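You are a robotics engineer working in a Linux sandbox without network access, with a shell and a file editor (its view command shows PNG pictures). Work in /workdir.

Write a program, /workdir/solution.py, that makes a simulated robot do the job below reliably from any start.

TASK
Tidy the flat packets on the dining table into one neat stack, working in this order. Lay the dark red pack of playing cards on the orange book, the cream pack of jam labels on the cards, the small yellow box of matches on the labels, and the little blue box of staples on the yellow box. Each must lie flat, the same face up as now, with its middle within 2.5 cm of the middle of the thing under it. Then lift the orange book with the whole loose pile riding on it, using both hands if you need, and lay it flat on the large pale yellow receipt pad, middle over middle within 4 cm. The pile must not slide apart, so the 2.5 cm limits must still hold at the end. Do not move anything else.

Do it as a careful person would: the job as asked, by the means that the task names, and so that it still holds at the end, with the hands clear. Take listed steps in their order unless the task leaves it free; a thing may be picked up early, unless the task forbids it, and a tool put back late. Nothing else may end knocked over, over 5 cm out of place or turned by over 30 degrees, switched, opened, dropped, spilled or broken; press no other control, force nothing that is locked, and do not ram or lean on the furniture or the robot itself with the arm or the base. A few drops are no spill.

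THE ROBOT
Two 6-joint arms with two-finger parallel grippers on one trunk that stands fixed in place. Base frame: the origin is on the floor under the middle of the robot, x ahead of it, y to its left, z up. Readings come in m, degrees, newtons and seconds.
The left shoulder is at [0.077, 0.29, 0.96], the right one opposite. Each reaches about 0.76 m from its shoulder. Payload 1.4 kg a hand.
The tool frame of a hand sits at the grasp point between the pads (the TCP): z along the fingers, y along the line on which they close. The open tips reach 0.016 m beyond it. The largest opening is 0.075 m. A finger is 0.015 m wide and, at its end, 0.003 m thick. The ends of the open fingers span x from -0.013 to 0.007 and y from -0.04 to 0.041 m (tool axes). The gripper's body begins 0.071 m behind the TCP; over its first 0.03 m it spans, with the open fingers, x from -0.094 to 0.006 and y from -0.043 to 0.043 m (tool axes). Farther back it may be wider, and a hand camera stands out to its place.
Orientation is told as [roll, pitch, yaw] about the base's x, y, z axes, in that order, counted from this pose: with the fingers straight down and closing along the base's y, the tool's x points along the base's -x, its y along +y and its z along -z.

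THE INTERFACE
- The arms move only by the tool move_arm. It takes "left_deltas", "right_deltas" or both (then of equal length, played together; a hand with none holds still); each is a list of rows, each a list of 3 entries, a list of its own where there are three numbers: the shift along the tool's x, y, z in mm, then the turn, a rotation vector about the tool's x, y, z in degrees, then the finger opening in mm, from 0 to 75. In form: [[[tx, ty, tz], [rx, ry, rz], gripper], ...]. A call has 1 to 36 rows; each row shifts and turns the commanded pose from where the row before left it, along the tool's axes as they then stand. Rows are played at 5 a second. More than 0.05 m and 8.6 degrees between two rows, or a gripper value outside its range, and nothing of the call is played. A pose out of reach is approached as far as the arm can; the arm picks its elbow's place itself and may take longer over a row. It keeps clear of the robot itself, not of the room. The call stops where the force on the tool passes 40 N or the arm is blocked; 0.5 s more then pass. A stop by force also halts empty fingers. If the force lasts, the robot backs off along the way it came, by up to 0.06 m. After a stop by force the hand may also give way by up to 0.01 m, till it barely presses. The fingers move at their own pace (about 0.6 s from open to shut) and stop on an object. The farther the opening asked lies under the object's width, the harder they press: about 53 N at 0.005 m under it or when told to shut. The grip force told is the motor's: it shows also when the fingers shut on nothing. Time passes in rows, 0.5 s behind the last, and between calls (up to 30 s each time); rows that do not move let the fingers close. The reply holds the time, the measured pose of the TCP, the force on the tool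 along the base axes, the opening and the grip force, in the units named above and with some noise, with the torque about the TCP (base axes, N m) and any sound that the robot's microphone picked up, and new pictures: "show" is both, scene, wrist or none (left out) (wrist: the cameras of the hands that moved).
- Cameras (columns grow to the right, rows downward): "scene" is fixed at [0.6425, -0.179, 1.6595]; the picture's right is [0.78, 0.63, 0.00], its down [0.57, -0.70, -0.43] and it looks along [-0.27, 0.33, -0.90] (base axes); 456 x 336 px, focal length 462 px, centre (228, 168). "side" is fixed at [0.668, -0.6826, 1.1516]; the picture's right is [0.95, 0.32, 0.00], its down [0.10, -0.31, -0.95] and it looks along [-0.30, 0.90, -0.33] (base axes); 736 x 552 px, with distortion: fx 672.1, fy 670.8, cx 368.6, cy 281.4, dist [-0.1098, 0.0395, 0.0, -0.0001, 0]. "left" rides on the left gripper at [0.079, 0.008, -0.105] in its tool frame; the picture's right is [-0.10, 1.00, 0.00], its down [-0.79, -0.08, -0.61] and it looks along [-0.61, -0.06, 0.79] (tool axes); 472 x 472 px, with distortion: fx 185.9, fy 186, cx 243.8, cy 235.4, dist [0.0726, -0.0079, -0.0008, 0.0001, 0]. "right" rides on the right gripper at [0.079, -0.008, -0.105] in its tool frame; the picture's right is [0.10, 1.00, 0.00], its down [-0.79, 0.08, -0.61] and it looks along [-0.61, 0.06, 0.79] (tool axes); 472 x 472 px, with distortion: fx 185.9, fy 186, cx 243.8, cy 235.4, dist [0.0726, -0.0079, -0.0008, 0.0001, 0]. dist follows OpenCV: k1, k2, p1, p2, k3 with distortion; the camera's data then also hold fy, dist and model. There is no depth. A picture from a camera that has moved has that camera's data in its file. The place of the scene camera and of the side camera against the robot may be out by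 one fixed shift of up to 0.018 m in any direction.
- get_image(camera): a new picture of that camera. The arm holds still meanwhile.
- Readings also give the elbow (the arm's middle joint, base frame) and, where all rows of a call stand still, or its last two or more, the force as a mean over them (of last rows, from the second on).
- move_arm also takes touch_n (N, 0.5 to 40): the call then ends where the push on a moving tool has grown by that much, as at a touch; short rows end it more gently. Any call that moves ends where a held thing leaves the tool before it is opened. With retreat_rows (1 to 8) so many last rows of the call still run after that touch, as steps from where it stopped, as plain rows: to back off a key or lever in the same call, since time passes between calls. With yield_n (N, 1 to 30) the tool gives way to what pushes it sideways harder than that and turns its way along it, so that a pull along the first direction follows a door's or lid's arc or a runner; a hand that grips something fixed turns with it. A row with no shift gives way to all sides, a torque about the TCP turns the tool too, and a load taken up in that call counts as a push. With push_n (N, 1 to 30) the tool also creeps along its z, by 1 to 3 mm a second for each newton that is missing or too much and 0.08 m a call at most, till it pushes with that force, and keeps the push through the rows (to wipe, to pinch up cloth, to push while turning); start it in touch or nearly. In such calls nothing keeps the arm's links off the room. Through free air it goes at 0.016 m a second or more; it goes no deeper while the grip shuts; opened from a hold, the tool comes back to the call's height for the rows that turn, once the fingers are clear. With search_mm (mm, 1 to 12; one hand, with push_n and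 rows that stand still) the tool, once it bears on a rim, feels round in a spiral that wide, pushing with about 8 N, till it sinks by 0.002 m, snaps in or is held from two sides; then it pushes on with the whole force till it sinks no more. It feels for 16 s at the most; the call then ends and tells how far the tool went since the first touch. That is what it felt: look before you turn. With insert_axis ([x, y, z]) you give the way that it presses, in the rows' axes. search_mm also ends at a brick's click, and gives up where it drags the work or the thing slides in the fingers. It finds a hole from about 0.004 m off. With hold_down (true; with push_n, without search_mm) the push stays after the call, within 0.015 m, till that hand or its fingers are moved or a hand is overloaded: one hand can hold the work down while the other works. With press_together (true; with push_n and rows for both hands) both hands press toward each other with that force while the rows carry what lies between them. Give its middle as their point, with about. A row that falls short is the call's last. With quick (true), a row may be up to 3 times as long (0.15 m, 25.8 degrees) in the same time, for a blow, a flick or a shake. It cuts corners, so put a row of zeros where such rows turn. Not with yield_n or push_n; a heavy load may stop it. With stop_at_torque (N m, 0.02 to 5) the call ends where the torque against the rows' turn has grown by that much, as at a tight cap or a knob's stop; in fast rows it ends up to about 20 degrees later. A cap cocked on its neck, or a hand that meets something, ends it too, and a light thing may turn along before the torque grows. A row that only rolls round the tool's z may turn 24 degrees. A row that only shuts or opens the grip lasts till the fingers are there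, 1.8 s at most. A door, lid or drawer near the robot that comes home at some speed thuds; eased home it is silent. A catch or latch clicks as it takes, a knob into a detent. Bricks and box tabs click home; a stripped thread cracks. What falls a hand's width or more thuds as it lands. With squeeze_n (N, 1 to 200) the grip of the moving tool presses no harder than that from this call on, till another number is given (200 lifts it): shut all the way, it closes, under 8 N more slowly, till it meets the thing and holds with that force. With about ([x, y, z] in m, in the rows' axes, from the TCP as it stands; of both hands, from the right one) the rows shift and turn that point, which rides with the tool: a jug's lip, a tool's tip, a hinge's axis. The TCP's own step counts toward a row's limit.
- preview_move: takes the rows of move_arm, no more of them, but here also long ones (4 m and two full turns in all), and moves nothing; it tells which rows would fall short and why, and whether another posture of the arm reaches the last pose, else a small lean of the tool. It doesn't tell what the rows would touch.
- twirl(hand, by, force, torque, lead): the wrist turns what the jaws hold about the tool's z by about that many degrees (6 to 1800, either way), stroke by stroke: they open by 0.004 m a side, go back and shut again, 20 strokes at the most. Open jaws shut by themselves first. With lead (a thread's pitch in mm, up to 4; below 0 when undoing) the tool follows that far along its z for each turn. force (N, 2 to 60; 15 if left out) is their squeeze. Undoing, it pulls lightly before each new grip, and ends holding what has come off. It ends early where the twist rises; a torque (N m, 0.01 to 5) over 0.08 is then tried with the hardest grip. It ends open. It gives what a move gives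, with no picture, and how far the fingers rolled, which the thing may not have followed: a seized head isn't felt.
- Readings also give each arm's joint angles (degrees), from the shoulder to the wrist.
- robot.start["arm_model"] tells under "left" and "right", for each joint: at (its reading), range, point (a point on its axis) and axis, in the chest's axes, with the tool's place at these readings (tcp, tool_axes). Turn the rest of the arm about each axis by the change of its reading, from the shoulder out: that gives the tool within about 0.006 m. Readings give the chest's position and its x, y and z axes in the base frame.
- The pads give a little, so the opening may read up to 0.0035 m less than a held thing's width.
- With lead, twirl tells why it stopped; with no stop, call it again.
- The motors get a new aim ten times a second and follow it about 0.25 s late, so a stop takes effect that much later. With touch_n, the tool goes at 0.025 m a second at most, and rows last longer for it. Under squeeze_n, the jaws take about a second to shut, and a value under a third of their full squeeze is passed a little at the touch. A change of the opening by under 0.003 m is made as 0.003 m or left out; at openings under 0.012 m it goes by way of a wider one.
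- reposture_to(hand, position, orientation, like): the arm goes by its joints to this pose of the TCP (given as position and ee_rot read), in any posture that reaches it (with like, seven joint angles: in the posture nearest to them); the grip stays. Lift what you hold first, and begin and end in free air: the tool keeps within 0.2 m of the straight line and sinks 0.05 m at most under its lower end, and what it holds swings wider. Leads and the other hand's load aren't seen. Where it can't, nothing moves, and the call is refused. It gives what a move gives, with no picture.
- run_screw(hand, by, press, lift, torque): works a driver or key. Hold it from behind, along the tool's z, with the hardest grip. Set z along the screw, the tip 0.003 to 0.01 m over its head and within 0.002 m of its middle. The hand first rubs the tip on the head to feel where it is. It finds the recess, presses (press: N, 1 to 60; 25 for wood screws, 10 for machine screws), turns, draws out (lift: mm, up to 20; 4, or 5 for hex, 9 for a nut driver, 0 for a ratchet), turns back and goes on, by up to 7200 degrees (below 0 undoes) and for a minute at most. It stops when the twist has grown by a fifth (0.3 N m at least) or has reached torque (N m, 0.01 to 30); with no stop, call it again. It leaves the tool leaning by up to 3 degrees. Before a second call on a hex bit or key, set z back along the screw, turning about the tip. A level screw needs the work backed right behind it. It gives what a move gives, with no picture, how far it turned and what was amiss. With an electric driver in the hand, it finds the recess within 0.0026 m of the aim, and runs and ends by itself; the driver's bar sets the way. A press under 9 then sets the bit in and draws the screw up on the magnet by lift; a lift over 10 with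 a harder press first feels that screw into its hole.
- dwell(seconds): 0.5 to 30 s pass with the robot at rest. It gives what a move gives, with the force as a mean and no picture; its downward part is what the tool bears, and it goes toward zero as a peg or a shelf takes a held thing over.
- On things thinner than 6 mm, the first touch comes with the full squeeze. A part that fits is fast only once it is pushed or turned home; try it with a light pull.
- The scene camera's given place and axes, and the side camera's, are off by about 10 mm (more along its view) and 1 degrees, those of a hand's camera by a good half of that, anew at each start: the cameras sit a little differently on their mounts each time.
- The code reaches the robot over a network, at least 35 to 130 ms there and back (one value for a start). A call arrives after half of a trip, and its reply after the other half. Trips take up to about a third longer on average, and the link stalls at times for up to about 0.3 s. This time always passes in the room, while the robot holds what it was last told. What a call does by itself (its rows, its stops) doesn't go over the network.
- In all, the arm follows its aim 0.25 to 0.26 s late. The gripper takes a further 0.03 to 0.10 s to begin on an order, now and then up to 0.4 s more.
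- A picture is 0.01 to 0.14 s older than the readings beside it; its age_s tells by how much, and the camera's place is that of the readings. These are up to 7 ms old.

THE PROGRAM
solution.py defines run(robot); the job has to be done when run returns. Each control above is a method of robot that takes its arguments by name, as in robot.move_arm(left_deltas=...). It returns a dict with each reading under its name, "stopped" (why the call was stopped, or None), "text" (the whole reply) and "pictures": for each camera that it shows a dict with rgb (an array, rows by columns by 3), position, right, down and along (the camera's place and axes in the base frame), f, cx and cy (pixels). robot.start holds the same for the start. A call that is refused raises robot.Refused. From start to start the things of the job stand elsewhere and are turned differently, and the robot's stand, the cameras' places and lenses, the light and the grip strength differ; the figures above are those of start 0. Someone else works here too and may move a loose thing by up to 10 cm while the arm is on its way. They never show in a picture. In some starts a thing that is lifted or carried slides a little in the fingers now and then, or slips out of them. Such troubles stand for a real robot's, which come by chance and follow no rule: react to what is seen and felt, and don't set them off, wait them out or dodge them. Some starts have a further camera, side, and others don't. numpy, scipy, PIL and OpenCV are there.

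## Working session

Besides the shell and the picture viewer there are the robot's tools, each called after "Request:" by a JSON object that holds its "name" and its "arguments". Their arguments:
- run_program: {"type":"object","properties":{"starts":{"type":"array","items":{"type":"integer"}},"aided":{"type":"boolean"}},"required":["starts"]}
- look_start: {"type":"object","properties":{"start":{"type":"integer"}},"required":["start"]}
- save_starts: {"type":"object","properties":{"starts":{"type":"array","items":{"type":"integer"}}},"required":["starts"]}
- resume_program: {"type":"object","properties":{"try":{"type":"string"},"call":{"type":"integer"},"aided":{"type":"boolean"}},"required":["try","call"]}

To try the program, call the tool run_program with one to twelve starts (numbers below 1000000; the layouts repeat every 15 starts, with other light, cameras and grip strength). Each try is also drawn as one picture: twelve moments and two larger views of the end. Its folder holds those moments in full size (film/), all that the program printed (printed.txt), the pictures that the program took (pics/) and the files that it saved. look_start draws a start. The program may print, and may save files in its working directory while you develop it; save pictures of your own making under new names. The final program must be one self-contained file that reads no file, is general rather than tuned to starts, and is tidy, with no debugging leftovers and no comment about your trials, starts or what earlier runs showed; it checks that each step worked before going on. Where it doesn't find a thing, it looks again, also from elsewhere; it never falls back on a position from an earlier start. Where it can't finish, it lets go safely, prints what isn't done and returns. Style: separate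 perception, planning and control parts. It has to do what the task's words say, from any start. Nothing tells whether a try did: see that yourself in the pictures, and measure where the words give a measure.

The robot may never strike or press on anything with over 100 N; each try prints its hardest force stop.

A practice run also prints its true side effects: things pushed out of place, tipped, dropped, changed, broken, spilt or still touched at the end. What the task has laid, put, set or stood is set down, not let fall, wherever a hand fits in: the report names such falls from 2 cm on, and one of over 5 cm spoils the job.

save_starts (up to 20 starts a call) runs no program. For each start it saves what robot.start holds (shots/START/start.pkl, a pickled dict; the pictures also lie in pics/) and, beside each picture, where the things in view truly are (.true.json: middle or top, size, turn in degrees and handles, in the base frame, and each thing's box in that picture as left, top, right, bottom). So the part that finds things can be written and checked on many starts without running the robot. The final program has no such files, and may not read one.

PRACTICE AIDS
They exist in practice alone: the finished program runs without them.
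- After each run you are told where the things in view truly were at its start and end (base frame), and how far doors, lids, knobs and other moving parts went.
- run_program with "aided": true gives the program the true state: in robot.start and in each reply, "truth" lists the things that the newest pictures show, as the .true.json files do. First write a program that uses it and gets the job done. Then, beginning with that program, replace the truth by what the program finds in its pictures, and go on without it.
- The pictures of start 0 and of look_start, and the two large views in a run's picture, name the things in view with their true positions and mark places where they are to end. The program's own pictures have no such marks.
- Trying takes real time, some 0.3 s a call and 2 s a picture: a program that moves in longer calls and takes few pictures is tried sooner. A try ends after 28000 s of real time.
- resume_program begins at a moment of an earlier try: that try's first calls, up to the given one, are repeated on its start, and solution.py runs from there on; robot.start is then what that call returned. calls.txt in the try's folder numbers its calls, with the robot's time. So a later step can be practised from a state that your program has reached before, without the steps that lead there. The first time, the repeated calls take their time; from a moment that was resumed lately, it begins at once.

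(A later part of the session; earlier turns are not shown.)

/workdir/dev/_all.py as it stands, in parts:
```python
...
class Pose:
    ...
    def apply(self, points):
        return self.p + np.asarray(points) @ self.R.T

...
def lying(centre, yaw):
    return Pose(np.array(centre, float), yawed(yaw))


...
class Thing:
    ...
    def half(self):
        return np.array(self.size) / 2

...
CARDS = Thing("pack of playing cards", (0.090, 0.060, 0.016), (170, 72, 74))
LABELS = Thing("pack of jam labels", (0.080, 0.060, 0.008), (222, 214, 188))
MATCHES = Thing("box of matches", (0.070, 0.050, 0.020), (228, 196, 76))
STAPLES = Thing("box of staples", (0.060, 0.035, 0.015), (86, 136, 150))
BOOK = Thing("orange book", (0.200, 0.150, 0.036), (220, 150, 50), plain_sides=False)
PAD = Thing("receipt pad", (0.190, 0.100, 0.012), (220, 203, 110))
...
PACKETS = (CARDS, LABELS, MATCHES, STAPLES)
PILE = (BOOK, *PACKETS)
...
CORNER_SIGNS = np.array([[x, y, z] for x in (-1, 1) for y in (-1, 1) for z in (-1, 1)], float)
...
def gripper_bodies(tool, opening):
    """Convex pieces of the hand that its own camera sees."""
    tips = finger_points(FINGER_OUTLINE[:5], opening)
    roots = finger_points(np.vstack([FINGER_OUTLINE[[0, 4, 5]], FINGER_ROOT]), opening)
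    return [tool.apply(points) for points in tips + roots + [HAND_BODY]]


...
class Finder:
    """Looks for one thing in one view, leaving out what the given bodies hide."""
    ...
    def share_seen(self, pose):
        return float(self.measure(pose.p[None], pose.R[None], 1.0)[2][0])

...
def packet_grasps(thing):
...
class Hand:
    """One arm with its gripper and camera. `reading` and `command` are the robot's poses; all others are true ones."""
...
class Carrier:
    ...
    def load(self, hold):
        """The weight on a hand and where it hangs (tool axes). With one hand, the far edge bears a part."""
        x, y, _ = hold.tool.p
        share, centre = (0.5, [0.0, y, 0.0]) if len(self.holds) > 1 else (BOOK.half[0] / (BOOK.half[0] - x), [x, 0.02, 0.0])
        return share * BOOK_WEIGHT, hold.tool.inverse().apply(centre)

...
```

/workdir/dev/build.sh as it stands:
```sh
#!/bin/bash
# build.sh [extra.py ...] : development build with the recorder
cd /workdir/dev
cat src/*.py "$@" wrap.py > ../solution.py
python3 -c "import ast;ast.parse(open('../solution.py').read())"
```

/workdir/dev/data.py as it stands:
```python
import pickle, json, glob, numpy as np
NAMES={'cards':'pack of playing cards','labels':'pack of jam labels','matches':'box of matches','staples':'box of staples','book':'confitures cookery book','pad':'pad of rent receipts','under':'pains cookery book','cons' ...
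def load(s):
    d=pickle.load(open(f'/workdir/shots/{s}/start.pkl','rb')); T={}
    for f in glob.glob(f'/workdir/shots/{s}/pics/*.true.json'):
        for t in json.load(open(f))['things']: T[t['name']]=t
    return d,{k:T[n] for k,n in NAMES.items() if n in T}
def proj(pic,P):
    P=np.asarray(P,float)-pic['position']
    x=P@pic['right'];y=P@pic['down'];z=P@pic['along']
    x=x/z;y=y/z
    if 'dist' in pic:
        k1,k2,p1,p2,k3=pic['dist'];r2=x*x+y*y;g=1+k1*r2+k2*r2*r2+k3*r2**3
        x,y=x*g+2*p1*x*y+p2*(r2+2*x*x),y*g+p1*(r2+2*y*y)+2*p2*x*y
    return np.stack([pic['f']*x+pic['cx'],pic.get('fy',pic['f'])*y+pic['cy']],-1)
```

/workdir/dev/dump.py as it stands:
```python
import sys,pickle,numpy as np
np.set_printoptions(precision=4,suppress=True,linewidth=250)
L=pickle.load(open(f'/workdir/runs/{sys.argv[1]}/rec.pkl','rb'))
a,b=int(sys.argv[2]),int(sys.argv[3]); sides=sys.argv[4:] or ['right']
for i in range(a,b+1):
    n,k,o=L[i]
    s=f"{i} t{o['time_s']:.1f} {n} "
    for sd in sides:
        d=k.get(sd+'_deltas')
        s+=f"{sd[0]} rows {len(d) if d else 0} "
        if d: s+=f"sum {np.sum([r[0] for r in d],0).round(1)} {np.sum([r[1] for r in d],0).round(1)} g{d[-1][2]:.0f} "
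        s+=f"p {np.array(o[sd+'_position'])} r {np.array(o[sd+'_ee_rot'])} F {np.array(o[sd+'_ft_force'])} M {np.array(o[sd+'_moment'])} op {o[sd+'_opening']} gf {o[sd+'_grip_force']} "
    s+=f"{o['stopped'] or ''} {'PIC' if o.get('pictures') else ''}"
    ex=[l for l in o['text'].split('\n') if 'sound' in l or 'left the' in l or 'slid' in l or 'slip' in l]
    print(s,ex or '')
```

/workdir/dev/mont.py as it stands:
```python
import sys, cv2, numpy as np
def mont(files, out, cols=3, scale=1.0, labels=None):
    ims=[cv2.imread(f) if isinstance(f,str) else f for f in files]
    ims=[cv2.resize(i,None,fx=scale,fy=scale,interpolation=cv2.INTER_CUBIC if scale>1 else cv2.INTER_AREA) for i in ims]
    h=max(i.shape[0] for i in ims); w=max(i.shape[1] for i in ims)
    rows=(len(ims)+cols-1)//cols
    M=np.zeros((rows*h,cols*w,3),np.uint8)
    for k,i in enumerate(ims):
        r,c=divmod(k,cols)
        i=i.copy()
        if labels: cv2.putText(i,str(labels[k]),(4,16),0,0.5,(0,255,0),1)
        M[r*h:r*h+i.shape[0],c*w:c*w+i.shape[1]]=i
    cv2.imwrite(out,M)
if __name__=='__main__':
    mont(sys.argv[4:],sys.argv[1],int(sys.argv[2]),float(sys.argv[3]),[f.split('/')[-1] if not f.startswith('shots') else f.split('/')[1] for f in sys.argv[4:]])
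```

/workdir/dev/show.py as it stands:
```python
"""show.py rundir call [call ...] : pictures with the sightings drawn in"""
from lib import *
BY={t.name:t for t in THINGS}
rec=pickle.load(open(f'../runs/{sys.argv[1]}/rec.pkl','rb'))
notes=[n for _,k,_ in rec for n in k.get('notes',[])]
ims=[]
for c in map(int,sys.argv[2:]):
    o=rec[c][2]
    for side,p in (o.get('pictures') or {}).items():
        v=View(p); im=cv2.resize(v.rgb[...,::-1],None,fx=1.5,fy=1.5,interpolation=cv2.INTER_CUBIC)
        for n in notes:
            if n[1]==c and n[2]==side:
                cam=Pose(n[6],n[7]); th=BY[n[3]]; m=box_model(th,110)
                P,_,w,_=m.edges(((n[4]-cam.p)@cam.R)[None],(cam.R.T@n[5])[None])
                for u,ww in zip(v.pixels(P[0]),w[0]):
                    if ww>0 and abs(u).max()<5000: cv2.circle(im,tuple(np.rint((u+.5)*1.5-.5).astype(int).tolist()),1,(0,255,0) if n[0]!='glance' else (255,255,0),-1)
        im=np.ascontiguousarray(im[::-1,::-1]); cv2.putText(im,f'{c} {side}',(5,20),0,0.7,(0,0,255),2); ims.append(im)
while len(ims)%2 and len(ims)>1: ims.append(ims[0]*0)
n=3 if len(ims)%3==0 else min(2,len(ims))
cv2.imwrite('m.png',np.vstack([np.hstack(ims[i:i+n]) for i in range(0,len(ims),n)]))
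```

```bash
cd /workdir/dev && tail -n1 ../runs/011_start*/calls.txt; cat ../runs/011_start5/printed.txt ../runs/011_start3/printed.txt; printf 'def run(robot):\n    robot.dwell(seconds=0.5)\n' > ../solution.py; python3 dump.py 011_start5 103 105 right | cut -c1-200;  python3 dump.py 011_start3 159 161 right | cut -c1-200
```

```text
==> ../runs/011_start16/calls.txt <==
273 536.3 s move_arm

==> ../runs/011_start22/calls.txt <==
271 656.1 s move_arm

==> ../runs/011_start3/calls.txt <==
517 852.2 s move_arm

==> ../runs/011_start5/calls.txt <==
341 602.7 s move_arm
Setback: the pack of jam labels is not where it was.
Setback: a move was stopped in row 5 (right hand): the held thing left the tool; the commanded pose is now the measured one.
Setback: a move was stopped in row 8 (right hand): the held thing left the tool; the commanded pose is now the measured one.
Setback: a move was stopped in row 2 (right hand): the force on the tool passed its limit at 40 N (the readings are from after the stop); the commanded pose is now the measured one.
Setback: a move was stopped in row 2 (right hand): the held thing left the tool; the commanded pose is now the measured one.
Setback: a move was stopped in row 17 (right hand): the held thing left the tool; the commanded pose is now the measured one.
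103 t227.8 move_arm r rows 1 sum [0. 0. 0.] [0. 0. 0.] g0 p [ 0.3954 -0.147   0.7642] r [  2.3 -34.4  87. ] F [-0.5 -1.9  4. ] M [0.02 0.05 0.06] op 0.0589 gf 10.8   
104 t229.5 move_arm r rows 6 sum [-23.8   0.  -34.5] [ 0. -0.  0.] g0 p [ 0.3895 -0.1473  0.7933] r [  4.  -33.9  86.3] F [ 0.9 -0.7 -3.1] M [ 0.02 -0.04  0.03] op 0.0589 gf 10.8   
105 t232.2 move_arm r rows 8 sum [-31.5  -4.7 -46.1] [ 0.8 -0.2 -0.7] g0 p [ 0.3945 -0.1471  0.8276] r [  2.9 -34.1  86.9] F [ 0.3  0.3 -0.6] M [ 0.03 -0.02  0.01] op 0.0298 gf 0.1 stopped in row 5 (r
159 t256.4 move_arm r rows 1 sum [0. 0. 0.] [0. 0. 0.] g0 p [0.3996 0.0981 0.7783] r [ -1.9 -27.9  93.5] F [-0.6 -1.   0.3] M [ 0.04 -0.03  0.01] op 0.049 gf 10.8   
160 t258.2 move_arm r rows 6 sum [-20.7  -1.7 -37.3] [ 0. -0.  0.] g0 p [0.396  0.0946 0.8051] r [ -0.4 -26.7  92.9] F [ 0.3 -0.1 -2.5] M [ 0.05 -0.08  0.01] op 0.049 gf 10.4   
161 t261.1 move_arm r rows 8 sum [-30.8  -5.4 -50. ] [ 0.9 -1.  -0.4] g0 p [0.4025 0.1003 0.864 ] r [ -1.6 -28.   93.4] F [-5.3 -4.9 -1. ] M [ 0.11 -0.07  0.03] op 0.0322 gf 0.0 stopped in row 8 (righ
```

Request:
{"name": "resume_program", "arguments": {"try": "011_start5", "call": 341}}

```text
start 5: the program ran to its end; ended at 604 s after 1 calls; force stops 0; side effects: none; picture: runs/017_start5/film.png
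truly, at the start (base frame, m): pack of playing cards middle [0.414, 0.261, 0.758], turned -180.0 degrees; confitures cookery book middle [0.57, -0.04, 0.808], turned 90.0 degrees; pack of jam labels middle [0.392, -0.081, 0.754], turned -90.0 degrees; box of matches middle [0.397, 0.112, 0.76], turned 42.0 degrees; box of staples middle [0.382, 0.018, 0.757], turned 51.0 degrees; pad of rent receipts middle [0.64, 0.18, 0.829], turned 180.0 degrees; pains cookery book middle [0.57, -0.01, 0.77], turned 90.0 degrees; conserves cookery book middle [0.64, 0.18, 0.803], turned 92.0 degrees; red display book cover middle [0.63, 0.206, 0.782], turned to -0.0 degrees (shut 0.0, open 170.0); red display book middle [0.63, 0.198, 0.765], turned -90.0 degrees; black lead middle [0.578, -0.328, 0.752]; torch button middle [0.649, 0.41, 0.77], slid to -0.0 (shut 0.0, open 0.002)
truly, at the end (base frame, m): pack of playing cards middle [0.604, 0.181, 0.879], turned -108.0 degrees; confitures cookery book middle [0.613, 0.178, 0.853], turned 1.0 degrees; pack of jam labels middle [0.606, 0.183, 0.891], turned 162.0 degrees; box of matches middle [0.599, 0.185, 0.905], turned -17.0 degrees; box of staples middle [0.603, 0.185, 0.923], turned -17.0 degrees; pad of rent receipts middle [0.64, 0.18, 0.829], turned 180.0 degrees; laptop lid middle [0.618, -0.449, 0.776], turned to -0.0 degrees (shut 0.0, open 130.0); black lead middle [0.578, -0.328, 0.752]; black laptop middle [0.618, -0.455, 0.76], turned -3.0 degrees; torch button middle [0.649, 0.41, 0.77], slid to -0.0 (shut 0.0, open 0.002); teaspoon middle [0.64, 0.609, 0.754], turned -100.0 degrees
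truly, parts that move: red display book cover turns from 0 (shut) to 170 (open) degrees: -0 at the start, -0 to -0 on the way, -0 at the end; torch button slides from 0 (shut) to 2 (open) mm: -0 at the start, -0 to -0 on the way, -0 at the end; laptop lid turns from 0 (shut) to 130 (open) degrees: -0 at the start, -0 to -0 on the way, -0 at the end; torch crank turns from 0 (shut) to 360 (open) degrees: 0 at the start, 0 to 0 on the way, 0 at the end
```

```bash
cd /workdir/dev && export OMP_NUM_THREADS=1 && ./build.sh && python3 - <<'E'
import pickle,numpy as np
L=pickle.load(open('../runs/016_start5/rec.pkl','rb'))
for i in list(range(350,375)):
    o=L[i][2]; T={t['name']:t for t in o.get('truth') or []}
    g=lambda n:(T[n]['centre'],T[n].get('tilt')) if n in T else None
    print(i,o['time_s'],o['left_position'],o['left_opening'],o['left_grip_force'],'st',g('box of staples'), o['stopped'], 'thud' in o['text'])
E
```

```text
350 642.2 [0.6255, 0.1806, 0.9254] 0.0567 0.0 st ([0.626, 0.178, 0.923], 0) None False
351 642.9 [0.6263, 0.1806, 0.9247] 0.0567 0.0 st ([0.626, 0.178, 0.923], 0) None False
352 645.3 [0.6262, 0.1804, 0.9224] 0.0347 10.2 st ([0.626, 0.178, 0.923], 0) None False
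353 646.0 [0.6262, 0.1804, 0.9223] 0.0347 10.5 st ([0.626, 0.178, 0.923], 0) None False
354 647.8 [0.625, 0.1798, 0.9581] 0.0347 10.0 st ([0.624, 0.178, 0.958], 1) None False
355 649.7 [0.6258, 0.1791, 1.0081] 0.0347 10.6 st ([0.626, 0.177, 1.015], 1) None False
356 650.5 [0.6246, 0.1793, 1.0004] 0.0347 10.0 st ([0.622, 0.178, 0.998], 0) None False
357 652.2 [0.6136, 0.1747, 0.9668] 0.0347 10.5 st ([0.613, 0.173, 0.966], 2) None False
358 653.0 [0.6135, 0.1747, 0.9665] 0.0347 10.6 st ([0.613, 0.173, 0.966], 2) None False
359 654.7 [0.6167, 0.1722, 0.9399] 0.0347 10.4 st ([0.615, 0.167, 0.94], 1) None False
360 655.5 [0.6157, 0.1721, 0.9357] 0.0347 10.3 st ([0.614, 0.167, 0.936], 1) None False
361 656.2 [0.6157, 0.1722, 0.9357] 0.0347 10.7 st ([0.614, 0.167, 0.936], 1) None False
362 657.2 [0.617, 0.1724, 0.9351] 0.0347 10.4 st ([0.615, 0.167, 0.936], 1) None False
363 657.9 [0.6168, 0.1724, 0.9316] 0.0347 10.1 st ([0.615, 0.167, 0.932], 1) None False
364 658.7 [0.6167, 0.1724, 0.9299] 0.0347 10.6 st ([0.615, 0.167, 0.93], 1) None False
365 659.4 [0.6152, 0.1726, 0.9244] 0.0347 10.7 st ([0.614, 0.167, 0.925], 1) None False
366 660.2 [0.6154, 0.1728, 0.9244] 0.0347 10.7 st ([0.614, 0.167, 0.925], 1) None False
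367 660.9 [0.6168, 0.1725, 0.9252] 0.0347 10.4 st ([0.615, 0.167, 0.926], 1) None False
368 661.7 [0.6166, 0.1723, 0.9254] 0.0347 10.1 st ([0.615, 0.167, 0.926], 1) None False
369 662.6 [0.6163, 0.1721, 0.9253] 0.0456 0.1 st ([0.615, 0.167, 0.923], 0) None False
370 663.4 [0.6163, 0.1721, 0.9254] 0.0456 0.2 st ([0.615, 0.167, 0.923], 0) None False
371 665.1 [0.6177, 0.171, 0.9535] 0.0456 0.2 st ([0.615, 0.167, 0.923], 0) None False
372 666.7 [0.6175, 0.1719, 0.9948] 0.0456 0.0 st ([0.615, 0.167, 0.923], 0) None False
373 667.4 [0.6175, 0.1719, 0.995] 0.0456 0.1 st ([0.615, 0.167, 0.923], 0) None False
374 672.0 [0.2724, 0.4546, 0.9783] 0.0456 0.0 st ([0.615, 0.167, 0.923], 0) None False
```

```bash
cd /workdir/dev && export OMP_NUM_THREADS=1 && cat > hv.py <<'E'
from lib import *
rec=pickle.load(open('../runs/016_start5/rec.pkl','rb'))
class R: start=rec[0][2]
H=Hand(R,'right'); v=H.view
for base,thing in zip(PILE,PACKETS):
  for q in (0,1):
    out=[]
    for g in packet_grasps(thing):
        if g.side!='right': continue
        lean=round(math.degrees(math.acos(-g.tool.R[2,2])))
        hd=math.atan2(g.tool.R[1,0],-g.tool.R[0,0])
        if lean not in (0,20,35,44) or abs(abs(g.tool.R[1,1])-(1-q))>0.1 or (g.tool.R[0,0]>0.01 or g.tool.R[1,0]>0.01): continue
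        row=[]
        for h in (0.055,0.045,0.038):
            b=lying([0.57,0,0.83],0); held=lying([0.57,0,0.83+base.half[2]+thing.half[2]+h],0); tool=held*g.tool
            v.camera=tool*H.mount; bodies=gripper_bodies(tool,g.width)+[held.apply(CORNER_SIGNS*thing.half)]
            row.append(round(Finder(v,base,bodies).share_seen(b),2))
        out.append((lean,row))
    if out: print(thing.name,q,out)
E
python3 hv.py; grep -h -A3 "^\[[0-9]*\] lay" ../runs/01[23]_*/log.txt | grep sight | awk '{print $4,$6,$8}' | sort | awk '{printf "%s %s/%s; ",$1,$2,$3} END{print ""}'; grep -n "Setback\|pick" ../runs/013_start54/log.txt | cut -c1-160
```

```text
pack of playing cards 0 [(0, [0.69, 0.69, 0.69]), (20, [0.61, 0.65, 0.66]), (35, [0.42, 0.42, 0.5]), (44, [0.47, 0.45, 0.47])]
pack of jam labels 0 [(0, [0.46, 0.41, 0.41]), (20, [0.62, 0.55, 0.53]), (35, [1.0, 0.79, 0.74]), (44, [1.0, 1.0, 1.0])]
box of matches 0 [(0, [0.46, 0.41, 0.41]), (20, [0.66, 0.56, 0.56]), (35, [1.0, 0.8, 0.71]), (44, [1.0, 1.0, 1.0])]
box of staples 0 [(0, [0.55, 0.53, 0.58]), (20, [0.73, 0.69, 0.67]), (35, [1.0, 1.0, 0.91]), (44, [1.0, 1.0, 1.0])]
box of staples 1 [(0, [0.69, 0.65, 0.6]), (20, [1.0, 1.0, 0.78]), (35, [1.0, 1.0, 1.0]), (44, [1.0, 1.0, 1.0])]
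book 1.56/0.35; book 1.79/0.40; book 2.04/0.40; book 2.05/0.45; book 2.11/0.42; book 2.12/0.61; book 2.15/0.42; book 2.16/0.53; book 2.16/0.57; book 2.21/0.51; book 2.24/0.53; book 2.30/0.67; cards 0.31/0.98; cards 1.93/0.93; cards 2.07/0.84; cards 2.10/0.74; cards 2.12/0.74; cards 2.12/1.00; cards 2.16/0.74; cards 2.18/0.74; cards 2.22/0.76; cards 2.24/1.00; cards 2.26/1.00; cards 2.36/1.00; labels 2.15/0.51; labels 2.17/1.00; labels 2.18/1.00; labels 2.20/1.00; labels 2.32/0.71; labels 2.34/0.71; labels 2.34/0.75; labels 2.36/0.78; labels 2.40/1.00; labels 2.41/0.75; matches 2.04/1.00; matches 2.05/1.00; matches 2.09/1.00; matches 2.11/1.00; matches 2.12/1.00; matches 2.13/0.82; matches 2.22/1.00; matches 2.23/1.00; matches 2.23/1.00; matches 2.28/0.84; matches 2.34/1.00; 
3:[19] pick pack of playing cards left lean 0.0 width 0.06
16:[56] pick pack of playing cards right lean 40.0 width 0.06
31:[96] pick pack of jam labels right lean 35.0 width 0.06
46:[136] pick box of matches left lean 0.0 width 0.05
59:[180] pick box of matches right lean 35.0 width 0.05
76:[223] pick box of staples right lean 40.0 width 0.06
155:[378] pick box of staples left lean 44.0 width 0.035
```

```bash
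cd /workdir/dev && export OMP_NUM_THREADS=1 && cat > pj.py <<'E'
from lib import *
TR={CARDS.name:"pack of playing cards",LABELS.name:"pack of jam labels",MATCHES.name:"box of matches",STAPLES.name:"box of staples",BOOK.name:"confitures cookery book",PAD.name:"pad of rent receipts"}
res={}
for r in sorted(glob.glob('../runs/01[236]_*')):
    rec=pickle.load(open(r+'/rec.pkl','rb')); N=[n for _,k,_ in rec for n in k.get('notes',[])]
    for b in N:
        if b[3]!=BOOK.name or b[0]!='sight' or b[8]<1.6: continue
        T={x['name']:np.array(x['centre']) for x in rec[b[1]][2]['truth']}
        if TR[BOOK.name] not in T: continue
        for n in N:
            if n[1]==b[1] and n[3] in TR and n[3]!=BOOK.name and n[8]>1.6 and TR[n[3]] in T:
                eye=n[6]-b[6]+b[6]; fix=T[TR[BOOK.name]]-b[4]-(n[6]-b[6]); eye=n[6]+fix; p=n[4]+fix; t=T[TR[n[3]]]
                q=eye+(p-eye)*(t[2]-eye[2])/(p[2]-eye[2])
                far=np.linalg.norm(p-eye)>0.27
                res.setdefault((n[3][-7:],far),[]).append([1000*np.linalg.norm((p+(q-p)*w-t)[:2]) for w in (0,.5,1)])
for k,v in sorted(res.items()): v=np.array(v); print(k,len(v),'rms',np.sqrt((v**2).mean(0)).round(1),'max',v.max(0).round(1))
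E
python3 pj.py
```

```text
(' labels', np.False_) 12 rms [4.2 3.2 2.7] max [9.3 6.9 4.8]
(' labels', np.True_) 1 rms [2.5 2.4 2.3] max [2.5 2.4 2.3]
('g cards', np.False_) 24 rms [6.7 5.  3.9] max [17.4 12.7  8.3]
('ipt pad', np.True_) 12 rms [2.8 2.9 3.1] max [3.8 3.3 4. ]
('matches', np.False_) 11 rms [5.  3.5 2.3] max [14.5  9.7  5.6]
('matches', np.True_) 8 rms [5.1 4.1 3.8] max [7.4 4.8 6.1]
('staples', np.False_) 12 rms [2.2 2.  1.9] max [3.5 2.9 2.8]
('staples', np.True_) 21 rms [6.7 4.2 2. ] max [10.4  5.4  3.1]
```

```bash
cd /workdir/dev && export OMP_NUM_THREADS=1 && cat ends.py; for r in ../runs/01[23]_*; do echo $r; grep -A6 "^\[[0-9]*\] lay pack of playing cards on orange" $r/log.txt | grep -v "in hand\|held" | cut -c1-150; grep -A9 "^\[[0-9]*\] lay pack of playing cards on orange" $r/log.txt | tail -3 | cut -c1-150; done | head -90
```

```text
from lib import *
for r in sys.argv[1:]:
    rec=pickle.load(open(f'../runs/{r}/rec.pkl','rb'))
    last={}; print('==',r,len(rec))
    for i,(n,k,o) in enumerate(rec):
        held=[s for s in SIDES if o.get(s+'_grip_force',0)>5]
        for t in o.get('truth') or []:
            c=np.array(t['centre']); p=last.get(t['name'])
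            if p is not None and np.linalg.norm(c-p[0])>0.006 and not held: print(i,t['name'],p[0],'->',c,'tilt',t.get('tilt'),'yaw',t.get('yaw'),'prev seen',p[1])
            last[t['name']]=(c,i)
    for n,(c,i) in last.items():
        if any(w in n for w in('pack','box','confit','pad')): print('   end',n,c,i)
../runs/012_start16
[39] lay pack of playing cards on orange book [ 0.569 -0.089  0.834] 0.1715
[41]   sight r book q 2.15 seen 0.42 [ 0.574 -0.096  0.805] yaw -0 tilt 0.0 err [ 3.6 -5.6 -3.2] truetilt 90
[41]   gauge [-4.265  6.42   3.202]
[53]   sight r book q 2.30 seen 0.62 [ 0.57  -0.087  0.808] yaw 0 tilt 0.0 err [-0.2  2.9  0.1] truetilt 90
[53]   gauge [-0.445 -2.089 -0.061]
[53]   sight r cards q 2.13 seen 1.00 [ 0.568 -0.092  0.833] yaw -0 tilt 0.0 err [-0.9  1.  -1.1] truetilt 0
../runs/012_start22
[38] lay pack of playing cards on orange book [ 0.572 -0.038  0.834] 164.9691
[41]   sight l book q 2.04 seen 0.40 [ 0.575 -0.037  0.81 ] yaw 0 tilt 0.0 err [4.9 2.5 2.2] truetilt 90
[41]   gauge [-2.697 -0.105 -2.175]
[60]   sight l book q 2.30 seen 0.62 [ 0.575 -0.036  0.808] yaw -0 tilt 0.0 err [4.8 4.3 0.4] truetilt 90
[60]   gauge [-2.69  -1.897 -0.362]
[60]   sight l cards q 2.14 seen 1.00 [ 0.569 -0.04   0.833] yaw 165 tilt 0.0 err [ 3.   2.4 -1.4] truetilt 0
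../runs/012_start3
[80] lay pack of playing cards on orange book [ 0.57  -0.089  0.834] 0.05
[83]   sight r book q 2.21 seen 0.51 [ 0.574 -0.093  0.808] yaw 0 tilt 0.0 err [ 3.6 -3.   0. ] truetilt 90
[83]   gauge [-3.357  4.426 -0.044]
[95]   sight r book q 2.24 seen 0.67 [ 0.569 -0.087  0.807] yaw 0 tilt 0.0 err [-0.5  3.  -0.6] truetilt 90
[95]   gauge [ 0.775 -1.544  0.616]
[95]   sight r cards q 2.26 seen 1.00 [ 0.57  -0.089  0.833] yaw -0 tilt 0.0 err [ 2.5  1.3 -1.3] truetilt 0
../runs/012_start8
[100] lay pack of playing cards on orange book [ 0.57  -0.137  0.834] 0.0263
[103]   sight r book q 2.12 seen 0.61 [ 0.572 -0.14   0.814] yaw -0 tilt 0.0 err [2.3 0.1 6.2] truetilt 90
[103]   gauge [-1.945  2.428 -6.199]
[121]   sight r book q 2.15 seen 0.65 [ 0.558 -0.136  0.812] yaw -0 tilt 0.0 err [-12.5   3.7   3.5] truetilt 90
[121]   gauge [12.82  -1.131 -3.535]
[121]   sight r cards q 2.12 seen 1.00 [ 0.584 -0.138  0.822] yaw -0 tilt 0.0 err [ 17.3  -1.8 -11.8] truetilt 0
../runs/013_start12
[41] lay pack of playing cards on orange book [ 0.571 -0.089  0.834] -179.914
[43]   sight r book q 2.30 seen 0.67 [ 0.574 -0.094  0.808] yaw 0 tilt 0.0 err [ 4.  -4.   0.2] truetilt 90
[43]   gauge [-3.38   4.905 -0.246]
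[60]   sight r book q 2.11 seen 0.65 [ 0.558 -0.086  0.816] yaw -0 tilt 0.0 err [-12.5   4.5   7.7] truetilt 90
[60]   gauge [13.043 -3.537 -7.666]
[60]   sight r cards q 1.98 seen 1.00 [ 0.583 -0.093  0.824] yaw 180 tilt 0.0 err [16.7 -2.5 -9.7] truetilt 0
../runs/013_start14
[93] lay pack of playing cards on orange book [ 0.571 -0.139  0.834] 0.0744
[95]   sight r book q 2.11 seen 0.42 [ 0.566 -0.141  0.81 ] yaw -0 tilt 0.0 err [-3.6 -0.5  2.5] truetilt 90
[95]   gauge [ 4.533  1.35  -2.463]
[112]   sight r book q 2.28 seen 0.67 [ 0.567 -0.137  0.81 ] yaw 0 tilt 0.0 err [-2.9  2.7  2.2] truetilt 90
[112]   gauge [ 3.816 -1.936 -2.201]
[112]   sight r cards q 2.14 seen 1.00 [ 0.574 -0.141  0.827] yaw -0 tilt 0.0 err [13.  -1.4 -7.5] truetilt 0
../runs/013_start32
[68] lay pack of playing cards on orange book [ 0.569 -0.04   0.834] 165.0426
[71]   sight l book q 2.05 seen 0.45 [ 0.573 -0.042  0.813] yaw 0 tilt 0.0 err [ 3.1 -1.9  4.7] truetilt 90
[71]   gauge [-3.69   2.274 -4.706]
[88]   sight l book q 2.19 seen 0.62 [ 0.571 -0.038  0.809] yaw 0 tilt 0.0 err [0.6 1.7 0.7] truetilt 90
[88]   gauge [-1.248 -1.387 -0.739]
[88]   sight l cards q 2.32 seen 1.00 [ 0.569 -0.041  0.833] yaw 165 tilt 0.0 err [ 1.2 -0.4 -1.2] truetilt 0
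../runs/013_start4
[42] lay pack of playing cards on orange book [ 0.569 -0.088  0.834] 179.8854
[45]   sight r book q 1.79 seen 0.40 [ 0.571 -0.093  0.807] yaw -0 tilt 0.0 err [ 1.  -3.2 -0.7] truetilt 90
[45]   gauge [-1.49   5.693  0.708]
[58]   sight r book q 1.95 seen 0.65 [ 0.574 -0.088  0.806] yaw 0 tilt 0.0 err [ 3.5  2.3 -1.8] truetilt 90
[58]   gauge [-4.063  0.15   1.794]
[58]   sight r cards q 2.23 seen 1.00 [ 0.563 -0.088  0.833] yaw 180 tilt 0.0 err [ 1.1  2.5 -1.3] truetilt 0
../runs/013_start5
[39] lay pack of playing cards on orange book [ 0.57  -0.038  0.834] 164.8598
[44]   sight l book q 2.16 seen 0.57 [ 0.574 -0.035  0.81 ] yaw 0 tilt 0.0 err [4.  5.  2.2] truetilt 90
[44]   gauge [-4.211 -2.713 -2.182]
[52]   sight l book q 2.09 seen 0.65 [ 0.572 -0.037  0.808] yaw 0 tilt 0.0 err [2.  3.3 0.3] truetilt 90
[52]   gauge [-2.214 -1.053 -0.294]
[52]   sight l cards q 2.26 seen 1.00 [ 0.568 -0.038  0.833] yaw 166 tilt 0.0 err [ 1.4  1.4 -1.1] truetilt 0
../runs/013_start51
[38] lay pack of playing cards on orange book [ 0.569 -0.088  0.834] 150.0579
[42]   sight l book q 1.56 seen 0.35 [ 0.568 -0.093  0.81 ] yaw -0 tilt 0.0 err [-1.8 -2.6  2.1] truetilt 90
[42]   gauge [ 0.803  4.527 -2.102]
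[60]   sight l book q 1.97 seen 0.64 [ 0.573 -0.087  0.808] yaw -0 tilt 0.0 err [2.7 2.6 0.3] truetilt 90
[60]   gauge [-3.721 -0.65  -0.25 ]
[60]   sight l cards q 2.43 seen 0.91 [ 0.567 -0.09   0.833] yaw 149 tilt 0.0 err [ 0.6  0.5 -1. ] truetilt 0
../runs/013_start54
[74] lay pack of playing cards on orange book [ 0.569 -0.088  0.834] 0.0166
[76]   sight r book q 2.24 seen 0.53 [ 0.572 -0.093  0.807] yaw -0 tilt 0.0 err [ 2.  -3.  -0.9] truetilt 90
[76]   gauge [-2.613  4.588  0.917]
[96]   sight r book q 2.18 seen 0.62 [ 0.563 -0.086  0.812] yaw -0 tilt 0.0 err [-6.5  3.8  4.4] truetilt 90
[96]   gauge [ 5.896 -2.267 -4.432]
[96]   sight r cards q 2.15 seen 1.00 [ 0.578 -0.09   0.828] yaw 0 tilt 0.0 err [ 8.7 -1.  -5.8] truetilt 0
../runs/013_start55
[56] lay pack of playing cards on orange book [ 0.572 -0.088  0.834] 164.944
[60]   sight l book q 2.16 seen 0.53 [ 0.577 -0.091  0.811] yaw 0 tilt 0.0 err [ 6.6 -1.4  2.9] truetilt 90
[60]   gauge [-5.022  3.434 -2.873]
[74]   sight l book q 2.25 seen 0.70 [ 0.573 -0.088  0.808] yaw -0 tilt 0.0 err [3.3 2.2 0.2] truetilt 90
[74]   gauge [-1.674 -0.165 -0.159]
[74]   sight l cards q 2.33 seen 1.00 [ 0.571 -0.089  0.833] yaw 165 tilt 0.0 err [ 4.5  1.  -0.8] truetilt 0
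```

```bash
cd /workdir/dev && export OMP_NUM_THREADS=1 && python3 show.py 013_start12 43 60 && cp m.png m2.png && python3 show.py 012_start8 103 121 && python3 -c "
import cv2,numpy as np
cv2.imwrite('m.png',np.vstack([cv2.imread('m2.png'),cv2.imread('m.png')]))"
```

```text
(no output)
```

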